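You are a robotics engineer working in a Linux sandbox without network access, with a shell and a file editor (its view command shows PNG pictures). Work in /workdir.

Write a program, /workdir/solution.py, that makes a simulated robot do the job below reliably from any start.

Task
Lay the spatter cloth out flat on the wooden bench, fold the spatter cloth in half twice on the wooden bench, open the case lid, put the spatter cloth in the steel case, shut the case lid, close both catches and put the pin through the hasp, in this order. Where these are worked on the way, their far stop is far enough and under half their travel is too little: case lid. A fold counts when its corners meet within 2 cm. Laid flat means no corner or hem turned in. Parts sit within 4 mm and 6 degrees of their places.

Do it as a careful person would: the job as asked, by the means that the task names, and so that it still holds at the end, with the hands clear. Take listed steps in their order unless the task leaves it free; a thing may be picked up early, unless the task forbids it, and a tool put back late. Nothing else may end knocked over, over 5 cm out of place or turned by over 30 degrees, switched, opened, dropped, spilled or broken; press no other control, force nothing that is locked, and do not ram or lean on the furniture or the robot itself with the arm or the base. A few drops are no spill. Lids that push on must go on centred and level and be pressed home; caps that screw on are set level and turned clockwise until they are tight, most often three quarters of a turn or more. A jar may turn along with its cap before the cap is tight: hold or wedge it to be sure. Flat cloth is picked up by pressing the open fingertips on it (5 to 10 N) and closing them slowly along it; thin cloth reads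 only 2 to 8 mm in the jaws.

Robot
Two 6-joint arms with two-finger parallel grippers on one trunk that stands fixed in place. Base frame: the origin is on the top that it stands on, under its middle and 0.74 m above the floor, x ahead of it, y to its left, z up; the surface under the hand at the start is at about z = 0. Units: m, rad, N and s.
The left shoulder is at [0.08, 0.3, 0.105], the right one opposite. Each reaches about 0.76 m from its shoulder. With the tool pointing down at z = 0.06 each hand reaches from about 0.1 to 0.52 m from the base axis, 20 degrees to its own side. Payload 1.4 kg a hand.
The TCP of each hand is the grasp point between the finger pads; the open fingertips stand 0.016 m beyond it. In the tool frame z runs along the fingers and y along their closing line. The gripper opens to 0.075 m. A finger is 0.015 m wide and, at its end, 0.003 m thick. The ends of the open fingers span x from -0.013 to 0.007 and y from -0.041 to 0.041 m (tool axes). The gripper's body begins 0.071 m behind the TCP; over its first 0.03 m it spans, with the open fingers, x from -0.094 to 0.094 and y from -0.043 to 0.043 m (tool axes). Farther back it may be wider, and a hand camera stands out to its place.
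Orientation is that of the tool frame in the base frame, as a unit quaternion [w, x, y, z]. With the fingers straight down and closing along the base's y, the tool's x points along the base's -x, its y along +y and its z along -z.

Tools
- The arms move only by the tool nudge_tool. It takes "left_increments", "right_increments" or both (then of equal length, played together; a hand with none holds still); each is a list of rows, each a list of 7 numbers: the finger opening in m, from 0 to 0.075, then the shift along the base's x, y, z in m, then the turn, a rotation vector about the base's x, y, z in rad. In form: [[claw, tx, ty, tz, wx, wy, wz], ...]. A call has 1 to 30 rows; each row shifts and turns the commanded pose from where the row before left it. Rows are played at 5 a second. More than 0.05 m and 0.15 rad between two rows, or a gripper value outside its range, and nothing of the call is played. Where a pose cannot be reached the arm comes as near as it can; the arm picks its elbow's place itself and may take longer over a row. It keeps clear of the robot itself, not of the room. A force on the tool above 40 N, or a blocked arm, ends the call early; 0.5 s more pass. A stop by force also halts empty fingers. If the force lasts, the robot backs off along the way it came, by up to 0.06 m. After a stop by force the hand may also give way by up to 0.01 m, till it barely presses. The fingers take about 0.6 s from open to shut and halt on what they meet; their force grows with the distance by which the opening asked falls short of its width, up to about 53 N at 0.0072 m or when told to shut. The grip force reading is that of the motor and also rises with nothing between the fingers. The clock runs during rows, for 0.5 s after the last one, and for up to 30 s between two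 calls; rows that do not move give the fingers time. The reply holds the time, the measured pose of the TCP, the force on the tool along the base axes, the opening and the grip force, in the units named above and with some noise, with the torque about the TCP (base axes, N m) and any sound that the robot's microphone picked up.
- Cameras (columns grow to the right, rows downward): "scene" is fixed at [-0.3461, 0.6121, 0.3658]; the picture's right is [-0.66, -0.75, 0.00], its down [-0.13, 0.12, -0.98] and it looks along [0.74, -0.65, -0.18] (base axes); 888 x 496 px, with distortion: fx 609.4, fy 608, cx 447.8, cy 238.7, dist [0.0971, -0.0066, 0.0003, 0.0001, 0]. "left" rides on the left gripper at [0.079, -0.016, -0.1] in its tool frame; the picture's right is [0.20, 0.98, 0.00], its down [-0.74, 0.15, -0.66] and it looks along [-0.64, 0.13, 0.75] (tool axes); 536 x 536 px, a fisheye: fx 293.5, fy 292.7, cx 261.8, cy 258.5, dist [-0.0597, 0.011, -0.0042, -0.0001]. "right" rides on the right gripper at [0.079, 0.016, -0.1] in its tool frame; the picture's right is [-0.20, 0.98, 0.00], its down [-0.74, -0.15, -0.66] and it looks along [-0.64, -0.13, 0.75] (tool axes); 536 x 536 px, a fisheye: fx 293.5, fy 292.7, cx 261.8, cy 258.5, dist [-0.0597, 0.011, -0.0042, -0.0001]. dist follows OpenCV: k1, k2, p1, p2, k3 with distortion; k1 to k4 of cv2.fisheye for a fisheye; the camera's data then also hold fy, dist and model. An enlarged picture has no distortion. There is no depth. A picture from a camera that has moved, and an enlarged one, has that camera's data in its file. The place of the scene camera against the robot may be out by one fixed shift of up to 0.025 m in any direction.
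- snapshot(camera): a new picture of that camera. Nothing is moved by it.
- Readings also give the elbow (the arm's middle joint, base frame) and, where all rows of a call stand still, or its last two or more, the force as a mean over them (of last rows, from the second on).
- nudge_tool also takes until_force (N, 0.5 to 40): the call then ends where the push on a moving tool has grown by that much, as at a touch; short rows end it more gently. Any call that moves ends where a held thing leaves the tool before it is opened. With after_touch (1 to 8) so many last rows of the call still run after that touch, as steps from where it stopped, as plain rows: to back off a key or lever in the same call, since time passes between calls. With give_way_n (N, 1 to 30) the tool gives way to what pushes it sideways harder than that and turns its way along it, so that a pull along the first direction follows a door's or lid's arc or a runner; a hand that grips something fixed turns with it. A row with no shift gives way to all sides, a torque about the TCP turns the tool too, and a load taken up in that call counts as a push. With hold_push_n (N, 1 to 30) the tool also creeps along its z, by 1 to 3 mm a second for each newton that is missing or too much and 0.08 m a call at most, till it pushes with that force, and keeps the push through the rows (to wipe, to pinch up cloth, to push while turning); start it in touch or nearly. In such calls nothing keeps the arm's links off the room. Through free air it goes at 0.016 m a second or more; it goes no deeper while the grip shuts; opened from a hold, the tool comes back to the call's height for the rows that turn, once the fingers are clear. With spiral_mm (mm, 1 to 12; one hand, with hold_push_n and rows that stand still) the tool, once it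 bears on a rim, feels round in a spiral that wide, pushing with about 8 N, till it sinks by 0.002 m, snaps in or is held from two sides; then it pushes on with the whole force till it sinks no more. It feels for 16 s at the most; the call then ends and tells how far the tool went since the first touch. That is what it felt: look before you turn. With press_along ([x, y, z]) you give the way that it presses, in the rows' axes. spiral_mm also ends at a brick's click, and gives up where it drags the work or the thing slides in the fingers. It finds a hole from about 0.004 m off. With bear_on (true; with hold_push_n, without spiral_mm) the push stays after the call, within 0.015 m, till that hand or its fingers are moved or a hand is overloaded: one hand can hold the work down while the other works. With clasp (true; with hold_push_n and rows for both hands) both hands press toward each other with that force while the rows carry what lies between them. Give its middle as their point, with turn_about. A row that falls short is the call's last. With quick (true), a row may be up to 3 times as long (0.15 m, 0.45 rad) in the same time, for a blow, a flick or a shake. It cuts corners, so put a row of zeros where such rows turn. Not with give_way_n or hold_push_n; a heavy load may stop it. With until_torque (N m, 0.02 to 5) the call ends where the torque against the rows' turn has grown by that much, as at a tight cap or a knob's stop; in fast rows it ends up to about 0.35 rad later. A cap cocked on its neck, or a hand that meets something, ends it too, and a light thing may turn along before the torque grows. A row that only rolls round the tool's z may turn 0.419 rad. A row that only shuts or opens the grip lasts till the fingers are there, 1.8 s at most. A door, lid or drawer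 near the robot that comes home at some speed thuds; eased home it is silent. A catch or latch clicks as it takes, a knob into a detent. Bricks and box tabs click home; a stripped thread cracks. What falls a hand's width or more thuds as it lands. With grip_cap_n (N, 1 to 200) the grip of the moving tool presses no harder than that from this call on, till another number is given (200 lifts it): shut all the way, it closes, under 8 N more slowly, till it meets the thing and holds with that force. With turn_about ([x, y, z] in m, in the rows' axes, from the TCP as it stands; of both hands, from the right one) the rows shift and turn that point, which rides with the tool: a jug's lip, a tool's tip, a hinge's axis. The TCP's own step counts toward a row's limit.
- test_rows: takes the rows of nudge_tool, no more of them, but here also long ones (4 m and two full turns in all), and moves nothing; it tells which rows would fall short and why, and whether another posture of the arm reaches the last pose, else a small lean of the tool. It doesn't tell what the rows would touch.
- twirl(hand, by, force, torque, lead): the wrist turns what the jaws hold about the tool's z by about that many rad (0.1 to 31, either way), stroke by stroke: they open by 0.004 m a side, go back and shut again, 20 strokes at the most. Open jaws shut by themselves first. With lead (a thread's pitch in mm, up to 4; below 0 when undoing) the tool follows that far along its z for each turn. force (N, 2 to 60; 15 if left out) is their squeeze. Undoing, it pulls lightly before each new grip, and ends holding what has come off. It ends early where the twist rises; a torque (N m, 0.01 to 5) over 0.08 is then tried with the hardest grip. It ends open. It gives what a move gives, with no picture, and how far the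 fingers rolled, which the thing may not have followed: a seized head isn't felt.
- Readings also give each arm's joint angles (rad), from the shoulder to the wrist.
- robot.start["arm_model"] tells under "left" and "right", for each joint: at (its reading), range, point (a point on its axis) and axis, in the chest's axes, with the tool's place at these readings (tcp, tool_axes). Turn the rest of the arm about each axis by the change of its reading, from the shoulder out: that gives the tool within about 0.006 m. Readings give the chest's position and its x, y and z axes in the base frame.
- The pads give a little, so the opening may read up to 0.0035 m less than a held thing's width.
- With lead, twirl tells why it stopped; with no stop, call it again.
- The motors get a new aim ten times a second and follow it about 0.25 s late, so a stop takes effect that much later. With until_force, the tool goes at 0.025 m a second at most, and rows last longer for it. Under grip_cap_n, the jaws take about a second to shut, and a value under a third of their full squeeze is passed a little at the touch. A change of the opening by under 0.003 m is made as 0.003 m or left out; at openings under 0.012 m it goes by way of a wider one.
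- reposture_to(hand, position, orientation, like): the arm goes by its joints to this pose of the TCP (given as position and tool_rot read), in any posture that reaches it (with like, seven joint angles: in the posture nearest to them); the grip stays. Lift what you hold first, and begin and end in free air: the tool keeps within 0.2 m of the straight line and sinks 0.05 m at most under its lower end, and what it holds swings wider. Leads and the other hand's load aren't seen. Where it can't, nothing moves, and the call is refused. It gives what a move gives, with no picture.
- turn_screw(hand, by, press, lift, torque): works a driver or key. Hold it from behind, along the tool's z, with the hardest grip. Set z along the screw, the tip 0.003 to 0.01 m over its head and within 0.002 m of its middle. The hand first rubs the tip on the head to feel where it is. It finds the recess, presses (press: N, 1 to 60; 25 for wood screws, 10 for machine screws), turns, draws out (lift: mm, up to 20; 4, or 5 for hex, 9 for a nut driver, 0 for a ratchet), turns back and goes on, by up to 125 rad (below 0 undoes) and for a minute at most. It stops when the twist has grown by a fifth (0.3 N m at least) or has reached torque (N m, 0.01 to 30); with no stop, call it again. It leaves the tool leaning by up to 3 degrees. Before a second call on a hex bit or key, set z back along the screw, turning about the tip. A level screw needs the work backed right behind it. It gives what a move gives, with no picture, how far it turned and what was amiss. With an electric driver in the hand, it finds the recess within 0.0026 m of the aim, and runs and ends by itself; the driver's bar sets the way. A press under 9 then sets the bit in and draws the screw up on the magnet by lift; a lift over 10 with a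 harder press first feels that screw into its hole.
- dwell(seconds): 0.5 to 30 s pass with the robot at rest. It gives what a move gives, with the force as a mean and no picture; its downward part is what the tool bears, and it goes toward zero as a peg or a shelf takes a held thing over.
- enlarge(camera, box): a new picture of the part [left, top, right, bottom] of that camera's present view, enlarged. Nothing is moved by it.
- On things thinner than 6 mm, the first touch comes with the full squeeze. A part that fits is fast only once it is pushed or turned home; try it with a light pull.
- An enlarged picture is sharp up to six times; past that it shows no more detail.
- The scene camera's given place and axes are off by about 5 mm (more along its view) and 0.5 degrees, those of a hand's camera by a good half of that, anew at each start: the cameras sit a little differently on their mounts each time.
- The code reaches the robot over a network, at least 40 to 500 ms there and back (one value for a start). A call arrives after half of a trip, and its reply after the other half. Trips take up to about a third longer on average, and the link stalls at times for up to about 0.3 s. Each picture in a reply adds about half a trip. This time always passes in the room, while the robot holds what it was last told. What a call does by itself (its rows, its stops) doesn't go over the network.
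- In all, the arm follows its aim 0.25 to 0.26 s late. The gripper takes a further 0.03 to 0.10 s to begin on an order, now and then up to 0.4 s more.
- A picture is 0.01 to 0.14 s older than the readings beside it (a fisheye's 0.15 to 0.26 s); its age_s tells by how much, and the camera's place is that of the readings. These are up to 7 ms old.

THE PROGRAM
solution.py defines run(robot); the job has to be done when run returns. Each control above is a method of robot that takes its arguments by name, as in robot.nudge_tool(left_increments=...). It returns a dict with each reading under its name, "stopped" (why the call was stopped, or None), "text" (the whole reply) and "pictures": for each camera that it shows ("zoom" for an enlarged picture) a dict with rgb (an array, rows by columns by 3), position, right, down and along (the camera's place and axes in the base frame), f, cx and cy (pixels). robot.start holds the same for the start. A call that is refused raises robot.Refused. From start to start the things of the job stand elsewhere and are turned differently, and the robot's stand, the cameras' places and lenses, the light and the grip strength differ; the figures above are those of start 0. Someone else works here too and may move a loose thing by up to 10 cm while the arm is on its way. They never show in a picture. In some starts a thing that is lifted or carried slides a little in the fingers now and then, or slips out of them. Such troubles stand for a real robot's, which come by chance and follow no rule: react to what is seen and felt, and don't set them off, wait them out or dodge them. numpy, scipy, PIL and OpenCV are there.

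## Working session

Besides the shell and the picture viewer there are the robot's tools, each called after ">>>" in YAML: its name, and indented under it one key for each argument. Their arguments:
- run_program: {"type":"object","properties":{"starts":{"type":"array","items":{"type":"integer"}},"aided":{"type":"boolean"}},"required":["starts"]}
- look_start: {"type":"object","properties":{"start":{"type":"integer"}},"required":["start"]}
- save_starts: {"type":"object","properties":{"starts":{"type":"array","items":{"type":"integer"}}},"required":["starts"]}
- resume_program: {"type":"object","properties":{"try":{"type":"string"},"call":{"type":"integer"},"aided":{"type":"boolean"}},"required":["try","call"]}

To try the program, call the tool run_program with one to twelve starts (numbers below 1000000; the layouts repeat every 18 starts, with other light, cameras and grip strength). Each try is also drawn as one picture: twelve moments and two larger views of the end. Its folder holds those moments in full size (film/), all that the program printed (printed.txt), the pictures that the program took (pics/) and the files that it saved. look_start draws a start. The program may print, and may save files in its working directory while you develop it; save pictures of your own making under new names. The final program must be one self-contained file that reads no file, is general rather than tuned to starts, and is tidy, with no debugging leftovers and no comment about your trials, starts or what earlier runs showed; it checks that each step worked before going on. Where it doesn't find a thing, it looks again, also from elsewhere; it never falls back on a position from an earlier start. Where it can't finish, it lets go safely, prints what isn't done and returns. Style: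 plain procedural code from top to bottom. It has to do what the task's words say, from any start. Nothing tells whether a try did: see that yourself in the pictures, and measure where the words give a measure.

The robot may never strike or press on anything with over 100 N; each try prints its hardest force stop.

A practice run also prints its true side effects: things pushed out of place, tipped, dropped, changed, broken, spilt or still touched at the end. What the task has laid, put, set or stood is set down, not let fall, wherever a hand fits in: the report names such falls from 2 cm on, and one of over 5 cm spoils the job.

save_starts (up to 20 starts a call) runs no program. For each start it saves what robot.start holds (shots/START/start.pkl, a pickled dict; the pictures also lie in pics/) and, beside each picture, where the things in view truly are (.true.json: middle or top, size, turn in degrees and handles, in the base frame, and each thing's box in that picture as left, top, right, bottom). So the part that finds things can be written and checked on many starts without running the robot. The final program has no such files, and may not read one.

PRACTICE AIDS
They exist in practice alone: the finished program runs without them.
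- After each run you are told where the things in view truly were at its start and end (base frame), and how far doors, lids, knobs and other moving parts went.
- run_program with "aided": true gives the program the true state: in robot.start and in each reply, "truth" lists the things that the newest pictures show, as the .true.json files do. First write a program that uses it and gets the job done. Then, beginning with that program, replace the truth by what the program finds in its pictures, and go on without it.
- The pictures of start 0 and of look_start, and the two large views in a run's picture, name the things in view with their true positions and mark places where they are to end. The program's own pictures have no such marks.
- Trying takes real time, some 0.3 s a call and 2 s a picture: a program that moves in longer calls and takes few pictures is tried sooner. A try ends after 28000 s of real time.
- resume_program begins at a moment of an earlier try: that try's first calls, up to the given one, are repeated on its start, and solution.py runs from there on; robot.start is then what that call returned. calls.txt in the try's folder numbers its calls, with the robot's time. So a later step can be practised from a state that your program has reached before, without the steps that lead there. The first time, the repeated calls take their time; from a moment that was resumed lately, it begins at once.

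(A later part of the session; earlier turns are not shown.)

>>> run_program:
  starts: [108,109,110,111,112,115,116,117,118,120,121,125]
  aided: true

```text
start 108: the program ran to its end; ended at 349 s after 210 calls; force stops 0; side effects: none; picture: runs/031_start108/film.png
truly, at the start (base frame, m): spatter cloth middle [0.361, -0.178, 0.016], its own corners [[0.397, -0.097, 0.001], [0.461, -0.24, 0.001], [0.394, -0.152, 0.048], [0.254, -0.112, 0.001]], 30% lying open; wooden bench top [0.295, 0.2, 0.0], turned 90.0 degrees; case lid middle [0.37, 0.088, 0.054], turned to -0.0 degrees (shut 0.0, open 102.0); steel case top [0.37, 0.095, 0.004], turned 0.0 degrees; locking pin middle [0.114, 0.11, 0.008], turned 70.0 degrees; bracket rib middle [0.435, 0.34, 0.041], turned -90.0 degrees; clamp nut middle [0.345, 0.332, 0.022], turned -90.0 degrees; clamp strap middle [0.375, 0.39, 0.025], turned -90.0 degrees; clamp nut middle [0.27, 0.332, 0.022], turned -90.0 degrees; clamp strap middle [0.375, 0.446, 0.025], turned -90.0 degrees; box leaflet middle [0.589, -0.31, 0.133], turned -90.0 degrees; heel pin middle [0.26, 0.39, 0.025], turned -90.0 degrees; stop pin middle [0.2, 0.334, 0.035], turned -90.0 degrees; heel pin middle [0.26, 0.446, 0.025], turned -90.0 degrees; tee weld sample middle [0.295, -0.465, 0.022], turned -90.0 degrees; steel case middle [0.356, 0.083, 0.025], turned 0.0 degrees
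truly, at the end (base frame, m): spatter cloth middle [0.319, -0.274, 0.006], its own corners [[0.373, -0.185, 0.003], [0.343, -0.193, 0.007], [0.391, -0.2, 0.001], [0.375, -0.185, 0.001]], 28% lying open; wooden bench top [0.295, 0.2, 0.0], turned 90.0 degrees; case lid middle [0.37, 0.088, 0.054], turned to -0.0 degrees (shut 0.0, open 102.0); locking pin middle [0.114, 0.11, 0.008], turned 70.0 degrees; stop pin middle [0.2, 0.334, 0.035], turned -90.0 degrees; clamp nut middle [0.27, 0.332, 0.022], turned -90.0 degrees; clamp nut middle [0.345, 0.332, 0.022], turned -90.0 degrees; butt weld sample middle [0.21, -0.439, 0.018], turned -90.0 degrees; tee weld sample middle [0.295, -0.465, 0.022], turned -90.0 degrees; lap weld sample middle [0.21, -0.502, 0.018], turned -90.0 degrees; bracket rib middle [0.435, 0.34, 0.041], turned -90.0 degrees; corner weld sample middle [0.295, -0.545, 0.022], turned -90.0 degrees; pipe weld sample middle [0.21, -0.568, 0.022], turned -90.0 degrees; steel case middle [0.356, 0.084, 0.025], turned 0.0 degrees; near case catch middle [0.3, -0.053, 0.03], turned to 50.0 degrees (shut 0.0, open 50.0); box leaflet middle [0.589, -0.31, 0.133], turned -90.0 degrees
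truly, parts that move: case lid turns from 0 (shut) to 102 (open) degrees: -0 at the start, -0 to -0 on the way, -0 at the end; near case catch turns from 0 (shut) to 50 (open) degrees: 50 at the start, 50 to 50 on the way, 50 at the end; far case catch turns from 0 (shut) to 50 (open) degrees: 50 at the start, 50 to 50 on the way, 50 at the end

start 109: the program ran to its end; ended at 332 s after 165 calls; force stops 0; side effects: spatter cloth is still touched; picture: runs/031_start109/film.png
truly, at the start (base frame, m): spatter cloth middle [0.239, -0.253, 0.018], its own corners [[0.292, -0.187, 0.001], [0.304, -0.342, 0.001], [0.251, -0.241, 0.054], [0.171, -0.159, 0.001]], 29% lying open; wooden bench top [0.245, 0.2, 0.0], turned 90.0 degrees; case lid middle [0.32, 0.088, 0.054], turned to -0.0 degrees (shut 0.0, open 102.0); steel case top [0.32, 0.095, 0.004], turned 0.0 degrees; locking pin middle [0.138, 0.087, 0.008], turned -28.0 degrees; bracket rib middle [0.385, 0.34, 0.041], turned -90.0 degrees; box leaflet middle [0.539, -0.31, 0.133], turned -90.0 degrees; clamp nut middle [0.295, 0.332, 0.022], turned -90.0 degrees; clamp strap middle [0.325, 0.39, 0.025], turned -90.0 degrees; clamp strap middle [0.325, 0.446, 0.025], turned -90.0 degrees; clamp nut middle [0.22, 0.332, 0.022], turned -90.0 degrees; heel pin middle [0.21, 0.39, 0.025], turned -90.0 degrees; steel case middle [0.306, 0.083, 0.025], turned 0.0 degrees; tee weld sample middle [0.245, -0.465, 0.022], turned -90.0 degrees; heel pin middle [0.21, 0.446, 0.025], turned -90.0 degrees; far case catch middle [0.39, -0.053, 0.03], turned to 50.0 degrees (shut 0.0, open 50.0)
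truly, at the end (base frame, m): spatter cloth middle [0.428, -0.238, 0.175], its own corners [[0.421, -0.095, 0.026], [0.43, -0.383, 0.04], [0.424, -0.362, 0.284], [0.423, -0.112, 0.289]], 13% lying open; case lid middle [0.32, 0.088, 0.054], turned to -0.0 degrees (shut 0.0, open 102.0); locking pin middle [0.138, 0.087, 0.008], turned -28.0 degrees; box leaflet middle [0.539, -0.31, 0.133], turned -90.0 degrees; far case catch middle [0.39, -0.053, 0.03], turned to 50.0 degrees (shut 0.0, open 50.0); near case catch middle [0.25, -0.053, 0.03], turned to 50.0 degrees (shut 0.0, open 50.0); tee weld sample middle [0.245, -0.465, 0.022], turned -90.0 degrees; steel case middle [0.306, 0.083, 0.025], turned 0.0 degrees; corner weld sample middle [0.245, -0.545, 0.022], turned -90.0 degrees; butt weld sample middle [0.16, -0.439, 0.018], turned -90.0 degrees; lap weld sample middle [0.16, -0.502, 0.018], turned -90.0 degrees; pipe weld sample middle [0.16, -0.568, 0.022], turned -90.0 degrees
truly, parts that move: case lid turns from 0 (shut) to 102 (open) degrees: -0 at the start, -0 to -0 on the way, -0 at the end; far case catch turns from 0 (shut) to 50 (open) degrees: 50 at the start, 50 to 50 on the way, 50 at the end; near case catch turns from 0 (shut) to 50 (open) degrees: 50 at the start, 50 to 50 on the way, 50 at the end
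 > LIMIT and not getattr(D, 'over', 0): D.over = 1; raise RuntimeError('time')
                                                                           ^^^^^^^^^^^^^^^^^^^^^^^^^^
RuntimeError: time

start 110: the program ran to its end; ended at 337 s after 200 calls; force stops 0; side effects: none; picture: runs/031_start110/film.png
truly, at the start (base frame, m): spatter cloth middle [0.256, -0.228, 0.018], its own corners [[0.28, -0.148, 0.001], [0.352, -0.274, 0.001], [0.302, -0.223, 0.034], [0.147, -0.174, 0.001]], 28% lying open; wooden bench top [0.245, 0.2, 0.0], turned 90.0 degrees; case lid middle [0.32, 0.088, 0.054], turned to -0.0 degrees (shut 0.0, open 102.0); steel case top [0.32, 0.095, 0.004], turned 0.0 degrees; bracket rib middle [0.385, 0.34, 0.041], turned -90.0 degrees; box leaflet middle [0.539, -0.31, 0.133], turned -90.0 degrees; clamp nut middle [0.295, 0.332, 0.022], turned -90.0 degrees; clamp strap middle [0.325, 0.39, 0.025], turned -90.0 degrees; clamp strap middle [0.325, 0.446, 0.025], turned -90.0 degrees; clamp nut middle [0.22, 0.332, 0.022], turned -90.0 degrees; heel pin middle [0.21, 0.39, 0.025], turned -90.0 degrees; steel case middle [0.306, 0.083, 0.025], turned 0.0 degrees; tee weld sample middle [0.245, -0.465, 0.022], turned -90.0 degrees; heel pin middle [0.21, 0.446, 0.025], turned -90.0 degrees; far case catch middle [0.39, -0.053, 0.03], turned to 50.0 degrees (shut 0.0, open 50.0); stop pin middle [0.15, 0.334, 0.035], turned -90.0 degrees
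truly, at the end (base frame, m): spatter cloth middle [0.251, -0.204, 0.002], its own corners [[0.091, -0.066, 0.001], [0.372, -0.075, 0.041], [0.409, -0.351, 0.001], [0.108, -0.355, 0.002]], 98% lying open; wooden bench top [0.245, 0.2, 0.0], turned 90.0 degrees; case lid middle [0.32, 0.088, 0.054], turned to -0.0 degrees (shut 0.0, open 102.0); locking pin middle [0.153, 0.021, 0.007], turned -170.0 degrees; clamp nut middle [0.295, 0.332, 0.022], turned -90.0 degrees; clamp nut middle [0.22, 0.332, 0.022], turned -90.0 degrees; heel pin middle [0.21, 0.39, 0.025], turned -90.0 degrees; stop pin middle [0.15, 0.334, 0.035], turned -90.0 degrees; clamp strap middle [0.325, 0.39, 0.025], turned -90.0 degrees; bracket rib middle [0.385, 0.34, 0.041], turned -90.0 degrees; stop pin middle [0.15, 0.39, 0.035], turned -90.0 degrees; heel pin middle [0.21, 0.446, 0.025], turned -90.0 degrees; clamp strap middle [0.325, 0.446, 0.025], turned -90.0 degrees; stop pin middle [0.15, 0.446, 0.035], turned -90.0 degrees; tee weld sample middle [0.245, -0.465, 0.022], turned -90.0 degrees; butt weld sample middle [0.16, -0.439, 0.018], turned -90.0 degrees
truly, parts that move: case lid turns from 0 (shut) to 102 (open) degrees: -0 at the start, -0 to -0 on the way, -0 at the end; far case catch turns from 0 (shut) to 50 (open) degrees: 50 at the start, 50 to 50 on the way, 50 at the end; near case catch turns from 0 (shut) to 50 (open) degrees: 50 at the start, 50 to 50 on the way, 50 at the end
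 > LIMIT and not getattr(D, 'over', 0): D.over = 1; raise RuntimeError('time')
                                                                           ^^^^^^^^^^^^^^^^^^^^^^^^^^
RuntimeError: time

start 111: the program ran to its end; ended at 330 s after 174 calls; force stops 0; side effects: spatter cloth is still touched; picture: runs/031_start111/film.png
truly, at the start (base frame, m): spatter cloth middle [0.31, -0.273, 0.018], its own corners [[0.346, -0.193, 0.001], [0.409, -0.331, 0.001], [0.328, -0.26, 0.047], [0.194, -0.226, 0.001]], 29% lying open; wooden bench top [0.295, 0.15, 0.0], turned 90.0 degrees; case lid middle [0.37, 0.038, 0.054], turned to -0.0 degrees (shut 0.0, open 102.0); steel case top [0.37, 0.045, 0.004], turned 0.0 degrees; locking pin middle [0.133, 0.003, 0.008], turned -171.0 degrees; bracket rib middle [0.435, 0.29, 0.041], turned -90.0 degrees; clamp strap middle [0.375, 0.34, 0.025], turned -90.0 degrees; clamp nut middle [0.345, 0.282, 0.022], turned -90.0 degrees; clamp strap middle [0.375, 0.396, 0.025], turned -90.0 degrees; clamp nut middle [0.27, 0.282, 0.022], turned -90.0 degrees; heel pin middle [0.26, 0.34, 0.025], turned -90.0 degrees; heel pin middle [0.26, 0.396, 0.025], turned -90.0 degrees; box leaflet middle [0.589, -0.36, 0.133], turned -90.0 degrees; stop pin middle [0.2, 0.284, 0.035], turned -90.0 degrees; stop pin middle [0.2, 0.34, 0.035], turned -90.0 degrees; far case catch middle [0.44, -0.103, 0.03], turned to 50.0 degrees (shut 0.0, open 50.0)
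truly, at the end (base frame, m): spatter cloth middle [0.29, -0.263, 0.004], its own corners [[0.161, -0.205, 0.011], [0.436, -0.11, 0.001], [0.433, -0.417, 0.001], [0.126, -0.398, 0.001]], 86% lying open; wooden bench top [0.295, 0.15, 0.0], turned 90.0 degrees; case lid middle [0.37, 0.038, 0.054], turned to -0.0 degrees (shut 0.0, open 102.0); locking pin middle [0.133, 0.003, 0.008], turned -171.0 degrees; butt weld sample middle [0.21, -0.489, 0.018], turned -90.0 degrees; near case catch middle [0.3, -0.103, 0.03], turned to 50.0 degrees (shut 0.0, open 50.0); lap weld sample middle [0.21, -0.552, 0.018], turned -90.0 degrees; tee weld sample middle [0.295, -0.515, 0.022], turned -90.0 degrees; pipe weld sample middle [0.21, -0.618, 0.022], turned -90.0 degrees; corner weld sample middle [0.295, -0.595, 0.022], turned -90.0 degrees; far case catch middle [0.44, -0.103, 0.03], turned to 50.0 degrees (shut 0.0, open 50.0); steel case middle [0.356, 0.033, 0.025], turned 0.0 degrees; box leaflet middle [0.589, -0.36, 0.133], turned -90.0 degrees
truly, parts that move: case lid turns from 0 (shut) to 102 (open) degrees: -0 at the start, -0 to -0 on the way, -0 at the end; far case catch turns from 0 (shut) to 50 (open) degrees: 50 at the start, 50 to 50 on the way, 50 at the end; near case catch turns from 0 (shut) to 50 (open) degrees: 50 at the start, 50 to 50 on the way, 50 at the end
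 > LIMIT and not getattr(D, 'over', 0): D.over = 1; raise RuntimeError('time')
                                                                           ^^^^^^^^^^^^^^^^^^^^^^^^^^
RuntimeError: time

start 112: the program ran to its end; ended at 419 s after 207 calls; force stops 0; side effects: none; picture: runs/031_start112/film.png
truly, at the start (base frame, m): spatter cloth middle [0.399, -0.202, 0.018], its own corners [[0.433, -0.127, 0.005], [0.494, -0.268, 0.001], [0.456, -0.222, 0.032], [0.278, -0.161, 0.001]], 29% lying open; wooden bench top [0.345, 0.2, 0.0], turned 90.0 degrees; case lid middle [0.42, 0.088, 0.054], turned to -0.0 degrees (shut 0.0, open 102.0); steel case top [0.42, 0.095, 0.004], turned 0.0 degrees; locking pin middle [0.189, 0.137, 0.008], turned 63.0 degrees; clamp nut middle [0.395, 0.332, 0.022], turned -90.0 degrees; bracket rib middle [0.485, 0.34, 0.041], turned -90.0 degrees; clamp nut middle [0.32, 0.332, 0.022], turned -90.0 degrees; clamp strap middle [0.425, 0.39, 0.025], turned -90.0 degrees; heel pin middle [0.31, 0.39, 0.025], turned -90.0 degrees; stop pin middle [0.25, 0.334, 0.035], turned -90.0 degrees; clamp strap middle [0.425, 0.446, 0.025], turned -90.0 degrees; stop pin middle [0.25, 0.39, 0.035], turned -90.0 degrees; heel pin middle [0.31, 0.446, 0.025], turned -90.0 degrees; tee weld sample middle [0.345, -0.465, 0.022], turned -90.0 degrees; butt weld sample middle [0.26, -0.439, 0.018], turned -90.0 degrees
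truly, at the end (base frame, m): spatter cloth middle [0.33, -0.282, 0.006], its own corners [[0.373, -0.181, 0.005], [0.359, -0.206, 0.005], [0.404, -0.221, 0.001], [0.375, -0.186, 0.001]], 28% lying open; wooden bench top [0.345, 0.2, 0.0], turned 90.0 degrees; case lid middle [0.42, 0.088, 0.054], turned to -0.0 degrees (shut 0.0, open 102.0); locking pin middle [0.189, 0.137, 0.008], turned 63.0 degrees; stop pin middle [0.25, 0.334, 0.035], turned -90.0 degrees; stop pin middle [0.25, 0.39, 0.035], turned -90.0 degrees; clamp nut middle [0.32, 0.332, 0.022], turned -90.0 degrees; heel pin middle [0.31, 0.39, 0.025], turned -90.0 degrees; stop pin middle [0.25, 0.446, 0.035], turned -90.0 degrees; heel pin middle [0.31, 0.446, 0.025], turned -90.0 degrees; clamp nut middle [0.395, 0.332, 0.022], turned -90.0 degrees; butt weld sample middle [0.26, -0.439, 0.018], turned -90.0 degrees; clamp strap middle [0.425, 0.39, 0.025], turned -90.0 degrees; tee weld sample middle [0.345, -0.465, 0.022], turned -90.0 degrees; clamp strap middle [0.425, 0.446, 0.025], turned -90.0 degrees; bracket rib middle [0.485, 0.34, 0.041], turned -90.0 degrees
truly, parts that move: case lid turns from 0 (shut) to 102 (open) degrees: -0 at the start, -0 to -0 on the way, -0 at the end; near case catch turns from 0 (shut) to 50 (open) degrees: 50 at the start, 50 to 50 on the way, 50 at the end; far case catch turns from 0 (shut) to 50 (open) degrees: 50 at the start, 50 to 50 on the way, 50 at the end

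start 115: the program ran to its end; ended at 359 s after 228 calls; force stops 0; side effects: none; picture: runs/031_start115/film.png
truly, at the start (base frame, m): spatter cloth middle [0.381, -0.283, 0.021], its own corners [[0.446, -0.232, 0.002], [0.417, -0.383, 0.001], [0.398, -0.347, 0.066], [0.313, -0.163, 0.004]], 28% lying open; wooden bench top [0.345, 0.15, 0.0], turned 90.0 degrees; case lid middle [0.42, 0.038, 0.054], turned to -0.0 degrees (shut 0.0, open 102.0); steel case top [0.42, 0.045, 0.004], turned 0.0 degrees; locking pin middle [0.248, 0.154, 0.008], turned 152.0 degrees; clamp nut middle [0.395, 0.282, 0.022], turned -90.0 degrees; clamp strap middle [0.425, 0.34, 0.025], turned -90.0 degrees; bracket rib middle [0.485, 0.29, 0.041], turned -90.0 degrees; clamp nut middle [0.32, 0.282, 0.022], turned -90.0 degrees; heel pin middle [0.31, 0.34, 0.025], turned -90.0 degrees; clamp strap middle [0.425, 0.396, 0.025], turned -90.0 degrees; heel pin middle [0.31, 0.396, 0.025], turned -90.0 degrees; stop pin middle [0.25, 0.284, 0.035], turned -90.0 degrees; stop pin middle [0.25, 0.34, 0.035], turned -90.0 degrees; stop pin middle [0.25, 0.396, 0.035], turned -90.0 degrees; near case catch middle [0.35, -0.103, 0.03], turned to 50.0 degrees (shut 0.0, open 50.0)
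truly, at the end (base frame, m): spatter cloth middle [0.316, -0.345, 0.005], its own corners [[0.35, -0.247, 0.001], [0.35, -0.247, 0.005], [0.37, -0.27, 0.001], [0.34, -0.244, 0.001]], 27% lying open; case lid middle [0.42, 0.038, 0.054], turned to -0.0 degrees (shut 0.0, open 102.0); locking pin middle [0.248, 0.154, 0.008], turned 152.0 degrees; stop pin middle [0.25, 0.34, 0.035], turned -90.0 degrees; stop pin middle [0.25, 0.284, 0.035], turned -90.0 degrees; stop pin middle [0.25, 0.396, 0.035], turned -90.0 degrees; heel pin middle [0.31, 0.34, 0.025], turned -90.0 degrees; clamp nut middle [0.32, 0.282, 0.022], turned -90.0 degrees; heel pin middle [0.31, 0.396, 0.025], turned -90.0 degrees; butt weld sample middle [0.26, -0.489, 0.018], turned -90.0 degrees; clamp nut middle [0.395, 0.282, 0.022], turned -90.0 degrees; clamp strap middle [0.425, 0.34, 0.025], turned -90.0 degrees; tee weld sample middle [0.345, -0.515, 0.022], turned -90.0 degrees; clamp strap middle [0.425, 0.396, 0.025], turned -90.0 degrees; lap weld sample middle [0.26, -0.552, 0.018], turned -90.0 degrees; bracket rib middle [0.485, 0.29, 0.041], turned -90.0 degrees
truly, parts that move: case lid turns from 0 (shut) to 102 (open) degrees: -0 at the start, -0 to -0 on the way, -0 at the end; near case catch turns from 0 (shut) to 50 (open) degrees: 50 at the start, 50 to 50 on the way, 50 at the end; far case catch turns from 0 (shut) to 50 (open) degrees: 50 at the start, 50 to 50 on the way, 50 at the end

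start 116: the program ran to its end; ended at 394 s after 239 calls; force stops 0; side effects: none; picture: runs/031_start116/film.png
truly, at the start (base frame, m): spatter cloth middle [0.272, -0.174, 0.015], its own corners [[0.309, -0.096, 0.001], [0.373, -0.231, 0.002], [0.261, -0.129, 0.036], [0.171, -0.112, 0.001]], 30% lying open; wooden bench top [0.245, 0.25, 0.0], turned 90.0 degrees; case lid middle [0.32, 0.138, 0.054], turned to -0.0 degrees (shut 0.0, open 102.0); steel case top [0.32, 0.145, 0.004], turned 0.0 degrees; locking pin middle [0.156, 0.009, 0.008], turned -34.0 degrees; bracket rib middle [0.385, 0.39, 0.041], turned -90.0 degrees; box leaflet middle [0.539, -0.26, 0.133], turned -90.0 degrees; clamp nut middle [0.295, 0.382, 0.022], turned -90.0 degrees; clamp strap middle [0.325, 0.44, 0.025], turned -90.0 degrees; steel case middle [0.306, 0.133, 0.025], turned 0.0 degrees; clamp nut middle [0.22, 0.382, 0.022], turned -90.0 degrees; tee weld sample middle [0.245, -0.415, 0.022], turned -90.0 degrees; clamp strap middle [0.325, 0.496, 0.025], turned -90.0 degrees; heel pin middle [0.21, 0.44, 0.025], turned -90.0 degrees; corner weld sample middle [0.245, -0.495, 0.022], turned -90.0 degrees; heel pin middle [0.21, 0.496, 0.025], turned -90.0 degrees
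truly, at the end (base frame, m): spatter cloth middle [0.328, -0.202, 0.018], its own corners [[0.265, -0.084, 0.001], [0.412, -0.156, 0.001], [0.398, -0.143, 0.001], [0.328, -0.244, 0.003]], 30% lying open; case lid middle [0.32, 0.138, 0.054], turned to -0.0 degrees (shut 0.0, open 102.0); locking pin middle [0.152, 0.011, 0.008], turned -34.0 degrees; clamp nut middle [0.295, 0.382, 0.022], turned -90.0 degrees; clamp nut middle [0.22, 0.382, 0.022], turned -90.0 degrees; bracket rib middle [0.385, 0.39, 0.041], turned -90.0 degrees; clamp strap middle [0.325, 0.44, 0.025], turned -90.0 degrees; clamp strap middle [0.325, 0.496, 0.025], turned -90.0 degrees; near case catch middle [0.25, -0.003, 0.03], turned to 50.0 degrees (shut 0.0, open 50.0); steel case middle [0.306, 0.133, 0.025], turned 0.0 degrees; tee weld sample middle [0.245, -0.415, 0.022], turned -90.0 degrees; far case catch middle [0.39, -0.003, 0.03], turned to 50.0 degrees (shut 0.0, open 50.0); box leaflet middle [0.539, -0.26, 0.133], turned -90.0 degrees; lap weld sample middle [0.16, -0.452, 0.018], turned -90.0 degrees; corner weld sample middle [0.245, -0.495, 0.022], turned -90.0 degrees; pipe weld sample middle [0.16, -0.518, 0.022], turned -90.0 degrees
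truly, parts that move: case lid turns from 0 (shut) to 102 (open) degrees: -0 at the start, -0 to -0 on the way, -0 at the end; near case catch turns from 0 (shut) to 50 (open) degrees: 50 at the start, 50 to 50 on the way, 50 at the end; far case catch turns from 0 (shut) to 50 (open) degrees: 50 at the start, 50 to 50 on the way, 50 at the end

start 117: the program ran to its end; ended at 331 s after 210 calls; force stops 0; side effects: spatter cloth is still touched; picture: runs/031_start117/film.png
truly, at the start (base frame, m): spatter cloth middle [0.333, -0.223, 0.017], its own corners [[0.349, -0.159, 0.001], [0.426, -0.289, 0.001], [0.328, -0.169, 0.022], [0.223, -0.171, 0.001]], 27% lying open; wooden bench top [0.295, 0.2, 0.0], turned 90.0 degrees; case lid middle [0.37, 0.088, 0.054], turned to -0.0 degrees (shut 0.0, open 102.0); steel case top [0.37, 0.095, 0.004], turned 0.0 degrees; locking pin middle [0.316, -0.084, 0.008], turned -116.0 degrees; bracket rib middle [0.435, 0.34, 0.041], turned -90.0 degrees; clamp nut middle [0.345, 0.332, 0.022], turned -90.0 degrees; clamp strap middle [0.375, 0.39, 0.025], turned -90.0 degrees; clamp nut middle [0.27, 0.332, 0.022], turned -90.0 degrees; clamp strap middle [0.375, 0.446, 0.025], turned -90.0 degrees; heel pin middle [0.26, 0.39, 0.025], turned -90.0 degrees; box leaflet middle [0.589, -0.31, 0.133], turned -90.0 degrees; heel pin middle [0.26, 0.446, 0.025], turned -90.0 degrees; tee weld sample middle [0.295, -0.465, 0.022], turned -90.0 degrees; steel case middle [0.356, 0.083, 0.025], turned 0.0 degrees; butt weld sample middle [0.21, -0.439, 0.018], turned -90.0 degrees
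truly, at the end (base frame, m): spatter cloth middle [0.259, -0.252, 0.005], its own corners [[0.199, -0.074, 0.0], [0.437, -0.174, 0.001], [0.309, -0.439, 0.011], [0.239, -0.321, 0.001]], 73% lying open; case lid middle [0.37, 0.088, 0.054], turned to -0.0 degrees (shut 0.0, open 102.0); steel case top [0.37, 0.095, 0.004], turned 0.0 degrees; locking pin middle [0.393, -0.032, 0.008], turned 78.0 degrees; butt weld sample middle [0.21, -0.439, 0.018], turned -90.0 degrees; near case catch middle [0.3, -0.053, 0.03], turned to 50.0 degrees (shut 0.0, open 50.0); lap weld sample middle [0.21, -0.502, 0.018], turned -90.0 degrees; tee weld sample middle [0.295, -0.465, 0.022], turned -90.0 degrees; pipe weld sample middle [0.21, -0.568, 0.022], turned -90.0 degrees; corner weld sample middle [0.295, -0.545, 0.022], turned -90.0 degrees; steel case middle [0.356, 0.083, 0.025], turned 0.0 degrees; far case catch middle [0.44, -0.053, 0.03], turned to 50.0 degrees (shut 0.0, open 50.0); box leaflet middle [0.589, -0.31, 0.133], turned -90.0 degrees; stop pin middle [0.2, 0.334, 0.035], turned -90.0 degrees; clamp nut middle [0.27, 0.332, 0.022], turned -90.0 degrees; clamp nut middle [0.345, 0.332, 0.022], turned -90.0 degrees
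truly, parts that move: case lid turns from 0 (shut) to 102 (open) degrees: -0 at the start, -0 to -0 on the way, -0 at the end; near case catch turns from 0 (shut) to 50 (open) degrees: 50 at the start, 50 to 50 on the way, 50 at the end; far case catch turns from 0 (shut) to 50 (open) degrees: 50 at the start, 50 to 50 on the way, 50 at the end
 > LIMIT and not getattr(D, 'over', 0): D.over = 1; raise RuntimeError('time')
                                                                           ^^^^^^^^^^^^^^^^^^^^^^^^^^
RuntimeError: time

start 118: the program ran to its end; ended at 335 s after 198 calls; force stops 0; side effects: none; picture: runs/031_start118/film.png
truly, at the start (base frame, m): spatter cloth middle [0.332, -0.211, 0.019], its own corners [[0.383, -0.148, 0.001], [0.397, -0.301, 0.001], [0.374, -0.216, 0.053], [0.266, -0.121, 0.001]], 27% lying open; wooden bench top [0.345, 0.2, 0.0], turned 90.0 degrees; case lid middle [0.42, 0.088, 0.054], turned to -0.0 degrees (shut 0.0, open 102.0); steel case top [0.42, 0.095, 0.004], turned 0.0 degrees; clamp nut middle [0.395, 0.332, 0.022], turned -90.0 degrees; bracket rib middle [0.485, 0.34, 0.041], turned -90.0 degrees; clamp nut middle [0.32, 0.332, 0.022], turned -90.0 degrees; clamp strap middle [0.425, 0.39, 0.025], turned -90.0 degrees; heel pin middle [0.31, 0.39, 0.025], turned -90.0 degrees; stop pin middle [0.25, 0.334, 0.035], turned -90.0 degrees; clamp strap middle [0.425, 0.446, 0.025], turned -90.0 degrees; stop pin middle [0.25, 0.39, 0.035], turned -90.0 degrees; heel pin middle [0.31, 0.446, 0.025], turned -90.0 degrees; tee weld sample middle [0.345, -0.465, 0.022], turned -90.0 degrees; butt weld sample middle [0.26, -0.439, 0.018], turned -90.0 degrees; stop pin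 middle [0.25, 0.446, 0.035], turned -90.0 degrees
truly, at the end (base frame, m): spatter cloth middle [0.319, -0.277, 0.007], its own corners [[0.369, -0.183, 0.002], [0.359, -0.197, 0.007], [0.377, -0.201, 0.001], [0.364, -0.185, 0.001]], 27% lying open; wooden bench top [0.345, 0.2, 0.0], turned 90.0 degrees; case lid middle [0.42, 0.088, 0.054], turned to -0.0 degrees (shut 0.0, open 102.0); locking pin middle [0.121, 0.057, 0.008], turned 117.0 degrees; stop pin middle [0.25, 0.334, 0.035], turned -90.0 degrees; stop pin middle [0.25, 0.39, 0.035], turned -90.0 degrees; clamp nut middle [0.32, 0.332, 0.022], turned -90.0 degrees; heel pin middle [0.31, 0.39, 0.025], turned -90.0 degrees; stop pin middle [0.25, 0.446, 0.035], turned -90.0 degrees; heel pin middle [0.31, 0.446, 0.025], turned -90.0 degrees; clamp nut middle [0.395, 0.332, 0.022], turned -90.0 degrees; butt weld sample middle [0.26, -0.439, 0.018], turned -90.0 degrees; clamp strap middle [0.425, 0.39, 0.025], turned -90.0 degrees; tee weld sample middle [0.345, -0.465, 0.022], turned -90.0 degrees; clamp strap middle [0.425, 0.446, 0.025], turned -90.0 degrees; lap weld sample middle [0.26, -0.502, 0.018], turned -90.0 degrees
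truly, parts that move: case lid turns from 0 (shut) to 102 (open) degrees: -0 at the start, -0 to -0 on the way, -0 at the end; near case catch turns from 0 (shut) to 50 (open) degrees: 50 at the start, 50 to 50 on the way, 50 at the end; far case catch turns from 0 (shut) to 50 (open) degrees: 50 at the start, 50 to 50 on the way, 50 at the end

start 120: the program ran to its end; ended at 331 s after 200 calls; force stops 0; side effects: none; picture: runs/031_start120/film.png
truly, at the start (base frame, m): spatter cloth middle [0.366, -0.316, 0.015], its own corners [[0.4, -0.227, 0.001], [0.465, -0.373, 0.002], [0.353, -0.283, 0.035], [0.268, -0.251, 0.001]], 31% lying open; wooden bench top [0.345, 0.15, 0.0], turned 90.0 degrees; case lid middle [0.42, 0.038, 0.054], turned to -0.0 degrees (shut 0.0, open 102.0); steel case top [0.42, 0.045, 0.004], turned 0.0 degrees; locking pin middle [0.244, 0.079, 0.008], turned 52.0 degrees; clamp nut middle [0.395, 0.282, 0.022], turned -90.0 degrees; clamp strap middle [0.425, 0.34, 0.025], turned -90.0 degrees; bracket rib middle [0.485, 0.29, 0.041], turned -90.0 degrees; clamp nut middle [0.32, 0.282, 0.022], turned -90.0 degrees; heel pin middle [0.31, 0.34, 0.025], turned -90.0 degrees; clamp strap middle [0.425, 0.396, 0.025], turned -90.0 degrees; heel pin middle [0.31, 0.396, 0.025], turned -90.0 degrees; stop pin middle [0.25, 0.284, 0.035], turned -90.0 degrees; stop pin middle [0.25, 0.34, 0.035], turned -90.0 degrees; stop pin middle [0.25, 0.396, 0.035], turned -90.0 degrees; near case catch middle [0.35, -0.103, 0.03], turned to 50.0 degrees (shut 0.0, open 50.0)
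truly, at the end (base frame, m): spatter cloth middle [0.213, -0.251, 0.007], its own corners [[0.205, -0.162, 0.001], [0.209, -0.061, 0.001], [0.394, -0.298, 0.001], [0.151, -0.442, 0.001]], 66% lying open; case lid middle [0.42, 0.038, 0.054], turned to -0.0 degrees (shut 0.0, open 102.0); locking pin middle [0.244, 0.079, 0.008], turned 52.0 degrees; stop pin middle [0.25, 0.284, 0.035], turned -90.0 degrees; heel pin middle [0.31, 0.34, 0.025], turned -90.0 degrees; clamp nut middle [0.32, 0.282, 0.022], turned -90.0 degrees; heel pin middle [0.31, 0.396, 0.025], turned -90.0 degrees; clamp nut middle [0.395, 0.282, 0.022], turned -90.0 degrees; clamp strap middle [0.425, 0.34, 0.025], turned -90.0 degrees; butt weld sample middle [0.26, -0.489, 0.018], turned -90.0 degrees; clamp strap middle [0.425, 0.396, 0.025], turned -90.0 degrees; bracket rib middle [0.485, 0.29, 0.041], turned -90.0 degrees; near case catch middle [0.35, -0.103, 0.03], turned to 50.0 degrees (shut 0.0, open 50.0); lap weld sample middle [0.26, -0.552, 0.018], turned -90.0 degrees; tee weld sample middle [0.345, -0.515, 0.022], turned -90.0 degrees; pipe weld sample middle [0.26, -0.618, 0.022], turned -90.0 degrees
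truly, parts that move: case lid turns from 0 (shut) to 102 (open) degrees: -0 at the start, -0 to -0 on the way, -0 at the end; near case catch turns from 0 (shut) to 50 (open) degrees: 50 at the start, 50 to 50 on the way, 50 at the end; far case catch turns from 0 (shut) to 50 (open) degrees: 50 at the start, 50 to 50 on the way, 50 at the end
 > LIMIT and not getattr(D, 'over', 0): D.over = 1; raise RuntimeError('time')
                                                                           ^^^^^^^^^^^^^^^^^^^^^^^^^^
RuntimeError: time

start 121: the program ran to its end; ended at 332 s after 180 calls; force stops 0; side effects: none; picture: runs/031_start121/film.png
truly, at the start (base frame, m): spatter cloth middle [0.361, -0.21, 0.019], its own corners [[0.395, -0.155, 0.001], [0.424, -0.295, 0.001], [0.381, -0.17, 0.022], [0.274, -0.135, 0.001]], 24% lying open; wooden bench top [0.295, 0.25, 0.0], turned 90.0 degrees; case lid middle [0.37, 0.138, 0.054], turned to -0.0 degrees (shut 0.0, open 102.0); steel case top [0.37, 0.145, 0.004], turned 0.0 degrees; locking pin middle [0.31, -0.034, 0.008], turned -85.0 degrees; bracket rib middle [0.435, 0.39, 0.041], turned -90.0 degrees; clamp nut middle [0.345, 0.382, 0.022], turned -90.0 degrees; clamp strap middle [0.375, 0.44, 0.025], turned -90.0 degrees; clamp nut middle [0.27, 0.382, 0.022], turned -90.0 degrees; tee weld sample middle [0.295, -0.415, 0.022], turned -90.0 degrees; steel case middle [0.356, 0.133, 0.025], turned 0.0 degrees; box leaflet middle [0.589, -0.26, 0.133], turned -90.0 degrees; heel pin middle [0.26, 0.44, 0.025], turned -90.0 degrees; clamp strap middle [0.375, 0.496, 0.025], turned -90.0 degrees; butt weld sample middle [0.21, -0.389, 0.018], turned -90.0 degrees;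 corner weld sample middle [0.295, -0.495, 0.022], turned -90.0 degrees
truly, at the end (base frame, m): spatter cloth middle [0.3, -0.177, 0.005], its own corners [[0.165, -0.024, 0.001], [0.424, -0.028, 0.001], [0.443, -0.329, 0.001], [0.165, -0.321, 0.003]], 86% lying open; wooden bench top [0.295, 0.25, 0.0], turned 90.0 degrees; case lid middle [0.37, 0.138, 0.054], turned to -0.0 degrees (shut 0.0, open 102.0); locking pin middle [0.168, 0.063, 0.008], turned -110.0 degrees; butt weld sample middle [0.21, -0.389, 0.018], turned -90.0 degrees; near case catch middle [0.3, 0.005, 0.039], turned to 29.3 degrees (shut 0.0, open 50.0); lap weld sample middle [0.21, -0.452, 0.018], turned -90.0 degrees; tee weld sample middle [0.295, -0.415, 0.022], turned -90.0 degrees; pipe weld sample middle [0.21, -0.518, 0.022], turned -90.0 degrees; corner weld sample middle [0.295, -0.495, 0.022], turned -90.0 degrees; far case catch middle [0.44, -0.003, 0.03], turned to 50.0 degrees (shut 0.0, open 50.0); steel case middle [0.356, 0.133, 0.025], turned 0.0 degrees; box leaflet middle [0.589, -0.26, 0.133], turned -90.0 degrees
truly, parts that move: case lid turns from 0 (shut) to 102 (open) degrees: -0 at the start, -0 to -0 on the way, -0 at the end; near case catch turns from 0 (shut) to 50 (open) degrees: 50 at the start, 29.3 to 50 on the way, 29.3 at the end; far case catch turns from 0 (shut) to 50 (open) degrees: 50 at the start, 50 to 50 on the way, 50 at the end
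 > LIMIT and not getattr(D, 'over', 0): D.over = 1; raise RuntimeError('time')
                                                                           ^^^^^^^^^^^^^^^^^^^^^^^^^^
RuntimeError: time

start 125: the program ran to its end; ended at 71 s after 48 calls; force stops 0; side effects: none; picture: runs/031_start125/film.png
truly, at the start (base frame, m): spatter cloth middle [0.3, -0.147, 0.019], its own corners [[0.337, -0.094, 0.001], [0.374, -0.229, 0.001], [0.361, -0.15, 0.062], [0.203, -0.057, 0.001]], 27% lying open; wooden bench top [0.245, 0.3, 0.0], turned 90.0 degrees; case lid middle [0.32, 0.188, 0.054], turned to -0.0 degrees (shut 0.0, open 102.0); steel case top [0.32, 0.195, 0.004], turned 0.0 degrees; locking pin middle [0.078, 0.104, 0.008], turned -110.0 degrees; bracket rib middle [0.385, 0.44, 0.041], turned -90.0 degrees; box leaflet middle [0.539, -0.21, 0.133], turned -90.0 degrees; steel case middle [0.306, 0.183, 0.025], turned 0.0 degrees; clamp nut middle [0.295, 0.432, 0.022], turned -90.0 degrees; tee weld sample middle [0.245, -0.365, 0.022], turned -90.0 degrees; clamp strap middle [0.325, 0.49, 0.025], turned -90.0 degrees; corner weld sample middle [0.245, -0.445, 0.022], turned -90.0 degrees; clamp nut middle [0.22, 0.432, 0.022], turned -90.0 degrees; far case catch middle [0.39, 0.047, 0.03], turned to 50.0 degrees (shut 0.0, open 50.0); butt weld sample middle [0.16, -0.339, 0.018], turned -90.0 degrees; clamp strap middle [0.325, 0.546, 0.025], turned -90.0 degrees
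truly, at the end (base frame, m): spatter cloth middle [0.3, -0.147, 0.019], its own corners [[0.337, -0.094, 0.001], [0.374, -0.229, 0.001], [0.361, -0.15, 0.062], [0.203, -0.057, 0.001]], 27% lying open; case lid middle [0.32, 0.188, 0.054], turned to -0.0 degrees (shut 0.0, open 102.0); locking pin middle [0.078, 0.104, 0.008], turned -110.0 degrees; near case catch middle [0.25, 0.047, 0.03], turned to 50.0 degrees (shut 0.0, open 50.0); far case catch middle [0.39, 0.047, 0.03], turned to 50.0 degrees (shut 0.0, open 50.0); clamp nut middle [0.295, 0.432, 0.022], turned -90.0 degrees; clamp nut middle [0.22, 0.432, 0.022], turned -90.0 degrees; stop pin middle [0.15, 0.434, 0.035], turned -90.0 degrees; steel case middle [0.306, 0.183, 0.025], turned 0.0 degrees; bracket rib middle [0.385, 0.44, 0.041], turned -90.0 degrees; heel pin middle [0.21, 0.49, 0.025], turned -90.0 degrees; clamp strap middle [0.325, 0.49, 0.025], turned -90.0 degrees; stop pin middle [0.15, 0.49, 0.035], turned -90.0 degrees; heel pin middle [0.21, 0.546, 0.025], turned -90.0 degrees; clamp strap middle [0.325, 0.546, 0.025], turned -90.0 degrees; stop pin middle [0.15, 0.546, 0.035], turned -90.0 degrees
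truly, parts that move: case lid turns from 0 (shut) to 102 (open) degrees: -0 at the start, -0 to -0 on the way, -0 at the end; far case catch turns from 0 (shut) to 50 (open) degrees: 50 at the start, 50 to 50 on the way, 50 at the end; near case catch turns from 0 (shut) to 50 (open) degrees: 50 at the start, 50 to 50 on the way, 50 at the end
tion_base_impl.py", line 4866, in _quantile
    slices_having_nans = np.isnan(arr[-1, ...])
                                  ~~~^^^^^^^^^
IndexError: index -1 is out of bounds for axis 0 with size 0
```

```bash
cd /workdir && for s in 108 109 110 111 112 115 116 117 118 120 121; do echo "== $s"; grep -E "STATE|KIND|pinched|LAY|SWAP|FAILED|hang z|strip" runs/031_start$s/log.txt | cut -c1-210 | sed -E 's/ w=[0-9]+//' | awk '{ if ($3=="STATE" && $4!~/fold/) print $1,$2,$3,$4,$5; else print }' | tr '\n' ';' | cut -c1-1700; echo; done; cat dev/v26.py; cat dev/v28.py
```

```text
== 108
[17 t=26] STATE flat 0.3;[33 t=61] STATE turned 0.44;[66 t=116] STATE near 0.58;[82 t=149] pinched left 0.0026;[83 t=149] pinched right 0.0026;[83 t=149] LAY;[110 t=201] STATE flat 1;[123 t=226] pinched left 0.0026;[124 t=226] pinched right 0.0026;[132 t=235] hang z [0.013,0.02,0.018,0.019] 0.1487 0.1516;[155 t=274] STATE fold1 0.51 0.019 [[-0.013,-0.178,0.001],[0.0,-0.181,0.002],[-0.008,-0.485,0.003],[-0.015,-0.482,0.001]] pairs mm [13.0,8.0,304.0,304.0,307.0,301.0];[155 t=274] KIND light;[155 t=274] strip 0.304 0.136 [-0.145,-0.3293,0.0];[166 t=292] pinched right 0.0038;[188 t=315] pinched right 0.0035;[195 t=322] hang z [0.024,0.03,0.027,0.022] 0.1599;[210 t=349] STATE fold2 0.28 0.047 [[0.003,-0.28,0.003],[-0.027,-0.288,0.007],[0.021,-0.295,0.001],[0.005,-0.28,0.001]] pairs mm [31.0,22.0,3.0,49.0,24.0,34.0];

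== 109
[15 t=27] STATE flat 0.29;[32 t=65] STATE turned 0.33;[57 t=117] STATE near 0.4;[85 t=174] STATE near 0.47;[99 t=200] pinched left 0.003;[100 t=200] pinched right 0.0023;[100 t=200] LAY;[130 t=262] STATE flat 0.77;[147 t=298] STATE flat 0.63;[163 t=326] pinched left 0.0017;[164 t=326] pinched right 0.002;[164 t=326] LAY;

== 110
[21 t=25] pinched left 0.0046;[36 t=52] STATE flat 0.28;[53 t=80] STATE turned 0.29;[82 t=132] STATE near 0.35;[109 t=183] STATE near 0.36;[126 t=211] pinched left 0.003;[127 t=211] pinched right 0.0023;[127 t=211] LAY;[169 t=277] STATE flat 0.95;[199 t=329] STATE near 0.98;

== 111
[15 t=24] STATE flat 0.29;[31 t=56] STATE turned 0.32;[57 t=110] STATE near 0.38;[83 t=160] STATE near 0.4;[103 t=198] pinched left 0.0029;[104 t=198] pinched right 0.0019;[104 t=198] LAY;[135 t=254] STATE flat 0.84;[165 t=312] STATE near 0.86;

== 112
[15 t=24] STATE flat 0.29;[33 t=64] STATE turned 0.41;[62 t=134] STATE near 0.6;[78 t=167] pinched left 0.0026;[79 t=167] pinched right 0.0025;[79 t=167] LAY;[110 t=237] STATE flat 1;[124 t=267] pinched left 0.0025;[125 t=267] pinched right 0.0026;[134 t=279] hang z [0.013,0.02,0.014,0.019] 0.1479 0.1502;[157 t=322] STATE fold1 0.51 0.017 [[-0.061,-0.177,0.001],[-0.054,-0.182,0.002],[-0.06,-0.487,0.008],[-0.062,-0.479,0.005]] pairs mm [9.0,9.0,302.0,305.0,310.0,297.0];[157 t=322] KIND press;[157 t=322] strip 0.3035 0.139 [-0.1982,-0.3296,0.0];[170 t=349] pinched right 0.0079;[185 t=375] pinched right 0.0032;[192 t=384] hang z [0.008,0.034,0.035,0.012] 0.1519;[207 t=418] STATE fold2 0.28 0.036 [[-0.047,-0.276,0.005],[-0.061,-0.301,0.005],[-0.016,-0.316,0.001],[-0.045,-0.281,0.001]] pairs mm [29.0,45.0,7.0,48.0,51.0,26.0];

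== 115
[15 t=19] STATE flat 0.28;[33 t=51] STATE turned 0.35;[50 t=86] STATE turned 0.41;[83 t=139] STATE near 0.55;[97 t=163] pinched left 0.0023;[98 t=163] pinched right 0.0023;[98 t=163] LAY;[129 t=214] STATE flat 0.98;[144 t=249] pinched left 0.0025;[145 t=249] pinched right 0.0023;[153 t=257] hang z [0.012,0.026,0.013,0.014] 0.1463 0.144;[176 t=290] STATE fold1 0.51 0.014 [[-0.067,-0.173,0.001],[-0.066,-0.175,0.003],[-0.055,-0.479,0.002],[-0.061,-0.481,0.001]] pairs mm [3.0,6.0,308.0,304.0,306.0,306.0];[176 t=290] KIND light;[176 t=290] strip 0.3061 0.147 [-0.2092,-0.3311,0.0];[185 t=305] pinched right 0.0035;[204 t=326] pinched right 0.0032;[211 t=334] hang z [0.036,0.038,0.043,0.023] 0.1588;[228 t=359] STATE fold2 0.27 0.023 [[-0.07,-0.292,0.001],[-0.07,-0.292,0.005],[-0.05,-0.315,0.001],[-0.08,-0.289,0.001]] pairs mm [4.0,40.0,10.0,31.0,30.0,11.0];

== 116
[17 t=23] STATE flat 0.3;[33 t=52] STATE turned 0.34;[61 t=102] STATE near 0.38;[89 t=151] STATE near 0.39;[105 t=178] pinched left 0.0025;[106 t=178] pinched right 0.0023;[106 t=178] LAY;[144 t=248] STATE flat 0.99;[158 t=286] pinched left 0.0023;[159 t=286] pinched right 0.0023;[168 t=295] hang z [0.022,0.026,0.015,0.019] 0.1521 0.1501;[188 t=322] STATE fold1 0.51 0.019 [[0.036,-0.181,0.001],[0.042,-0.179,0.003],[0.036,-0.486,0.002],[0.027,-0.482,0.001]] pairs mm [7.0,10.0,301.0,307.0,305.0,303.0];[188 t=322] KIND press;[188 t=322] strip 0.3041 0.141 [-0.1057,-0.3285,0.0];[201 t=342] pinched right 0.0036;[217 t=359] pinched right 0.0103;[224 t=366] hang z [0.001,0.041,0.019,0.01] 0.1533;[239 t=394] STATE fold2 0.3 0.055 [[-0.055,-0.229,0.001],[0.092,-0.301,0.001],[0.078,-0.288,0.001],[0.008,-0.389,0.003]] pairs mm [164.0,123.0,172.0,19.0,145.0,122.0];

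== 117
[23 t=28] pinched right 0;[43 t=54] STATE flat 0.27;[60 t=83] STATE turned 0.35;[85 t=128] STATE near 0.49;[115 t=179] STATE near 0.53;[133 t=213] pinched left 0.0026;[134 t=213] pinched right 0.0019;[134 t=213] LAY;[161 t=261] STATE flat 0.72;[194 t=309] STATE near 0.73;

== 118
[15 t=22] STATE flat 0.27;[32 t=54] STATE turned 0.32;[59 t=107] STATE near 0.54;[76 t=132] pinched left 0.0023;[77 t=132] pinched right 0.0023;[77 t=132] LAY;[104 t=190] STATE flat 0.99;[117 t=216] pinched left 0.0025;[118 t=216] pinched right 0.0023;[124 t=223] hang z [0.016,0.017,0.032,0.019] 0.1482 0.1507;[146 t=262] STATE fold1 0.51 0.02 [[-0.068,-0.172,0.001],[-0.056,-0.187,0.003],[-0.075,-0.493,0.003],[-0.069,-0.479,0.003]] pairs mm [19.0,15.0,307.0,307.0,321.0,292.0];[146 t=262] KIND light;[146 t=262] strip 0.3067 0.137 [-0.2039,-0.3283,0.0];[154 t=280] pinched right 0.0023;[175 t=301] pinched right 0.0029;[182 t=308] hang z [0.02,0.036,0.022,0.015] 0.1596;[198 t=335] STATE fold2 0.27 0.037 [[-0.051,-0.278,0.002],[-0.061,-0.292,0.007],[-0.043,-0.296,0.001],[-0.056,-0.28,0.001]] pairs mm [18.0,21.0,5.0,19.0,20.0,14.0];

== 120
[15 t=23] STATE flat 0.31;[35 t=66] STATE turned 0.33;[60 t=110] STATE near 0.43;[89 t=156] STATE near 0.46;[107 t=182] pinched left 0.0045;[108 t=182] pinched right 0.0025;[108 t=182] LAY;[146 t=244] STATE flat 0.59;[179 t=295] STATE near 0.66;

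== 121
[24 t=36] pinched right 0.005;[42 t=72] STATE flat 0.24;[56 t=95] STATE turned 0.3;[76 t=135] STATE turned 0.39;[107 t=191] STATE near 0.51;[121 t=216] pinched left 0.0022;[122 t=216] pinched right 0.0025;[122 t=216] LAY;[156 t=280] STATE flat 0.88;[178 t=322] STATE near 0.86;

exec(open('/workdir/dev/al2.py').read()); use('b_calib','c_move','d_hold','e_see')
# tagged states: v26.py RUN TAGS(comma) COLS NMAX starts
run=int(sys.argv[1]); tags=sys.argv[2].split(','); cols=int(sys.argv[3]); nmax=int(sys.argv[4]); ims=[]; W=int(1900/cols)
ss=sys.argv[5:] or [d.split('start')[1] for d in sorted(glob.glob(f'/workdir/runs/{run:03d}_*'))]
for s in map(int,ss):
    V=load(run,s); n={t:0 for t in tags}
    for i,v in enumerate(V):
        if v.get('tag') in tags and n[v['tag']]<nmax:
            n[v['tag']]+=1
            both=[u for u in V[max(i-2,0):i+1] if u.get('hand')=='right' and u['where'][-1]=='look_over' and u['where'][-2]==v['where'][-2]]
            C=at_bench(*(np.array(v['truth']['spatter cloth']['own_corners'])-S.case0).T); m=at_bench(*(np.array(v['truth']['spatter cloth']['centre'])*[1,1,0]-S.case0))
            u=max(both,key=lambda u:sample(u,unhidden(u),square(m,.25,9)[None]).sum()-30*size(u['eye'][:2]-m[:2]))
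            h=float(os.environ.get('H',.18)); z=float(os.environ.get('Z',.004)); l=in_bench(m); g=np.linspace(h,-h,W); P=at_bench(l[0]+g[:,None],l[1]+g,z)
            im=sample(u,u['rgb'],P)[...,::-1].astype(np.uint8).copy()
            for k,c in enumerate(C):
                c2=in_bench(u['eye']+(c-u['eye'])*(z-u['eye'][2])/(c[2]-u['eye'][2])); p=(int((h-(c2[1]-l[1]))/2/h*W),int((h-(c2[0]-l[0]))/2/h*W))
                cv2.circle(im,p,2,(255,0,0),-1); cv2.putText(im,f'{k}:{c[2]*1000:.0f}',p,0,0.45,(255,0,0),1)
            lab=f"s{s} v{i} {v['tag']} top{v['truth']['spatter cloth']['top_z']}"
            cv2.putText(im,lab,(5,20),0,0.6,(0,0,0),4); cv2.putText(im,lab,(5,20),0,0.6,(255,255,255),1); ims.append(im)
mont(ims,cols,'/workdir/dev/a.png',1.0)
exec(open('/workdir/dev/al2.py').read()); use('b_calib','c_move','d_hold','e_see')
# v28 cols WHERE run:start ... like v27, tolerant
cols=int(sys.argv[1]); W=int(1900/cols); ims=[]
for a in sys.argv[3:]:
    run,s=map(int,a.split(':')); V=load(run,s); k=0
    for i,v in enumerate(V):
        if set(sys.argv[2].split(','))&set(v['where']+[v.get('tag')]) and not set(os.environ.get('NOT','-').split(','))&set(v['where']+[v.get('hand') or 'scene']):
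            k+=1
            if not int(os.environ.get('FROM',0))<k<=int(os.environ.get('N',99)): continue
            im=bgr(v); t=v['truth'].get('spatter cloth'); C=np.array(t['own_corners'])
            if v.get('hand'):
                dots(im,v,at_bench(*(C-S.case0).T),(255,0,0),2); im=im[0:400,70:470] if v.get('model')=='fisheye' else im
            else:
                X=(np.array(t['centre'])-v['position'])@np.array([v['right'],v['down'],v['along']]).T; u=(X[:2]/X[2]*v['f']+[v['cx'],v['cy']]).astype(int); h=int(os.environ.get('H',110))
                im=im[max(u[1]-h-10,0):u[1]+h-10,max(u[0]-h,0):u[0]+h]
            im=cv2.resize(im,(W,W),interpolation=cv2.INTER_CUBIC); cv2.putText(im,f"s{s} {i} {(v.get('hand') or '')[:1]} {v['where'][-1][:6]} {1000*v.get('grip',0):.1f}",(3,20),0,.55,(0,255,255),2); ims.append(im)
    ims+=[np.zeros((W,W,3),np.uint8)]*(-len(ims)%cols)
mont(ims,cols,'/workdir/dev/a.png',1.0)
```

```bash
cd /workdir && python3 dev/v26.py 31 fold1,fold2 5 1 108 112 115 116 118
```

```text
(no output)
```

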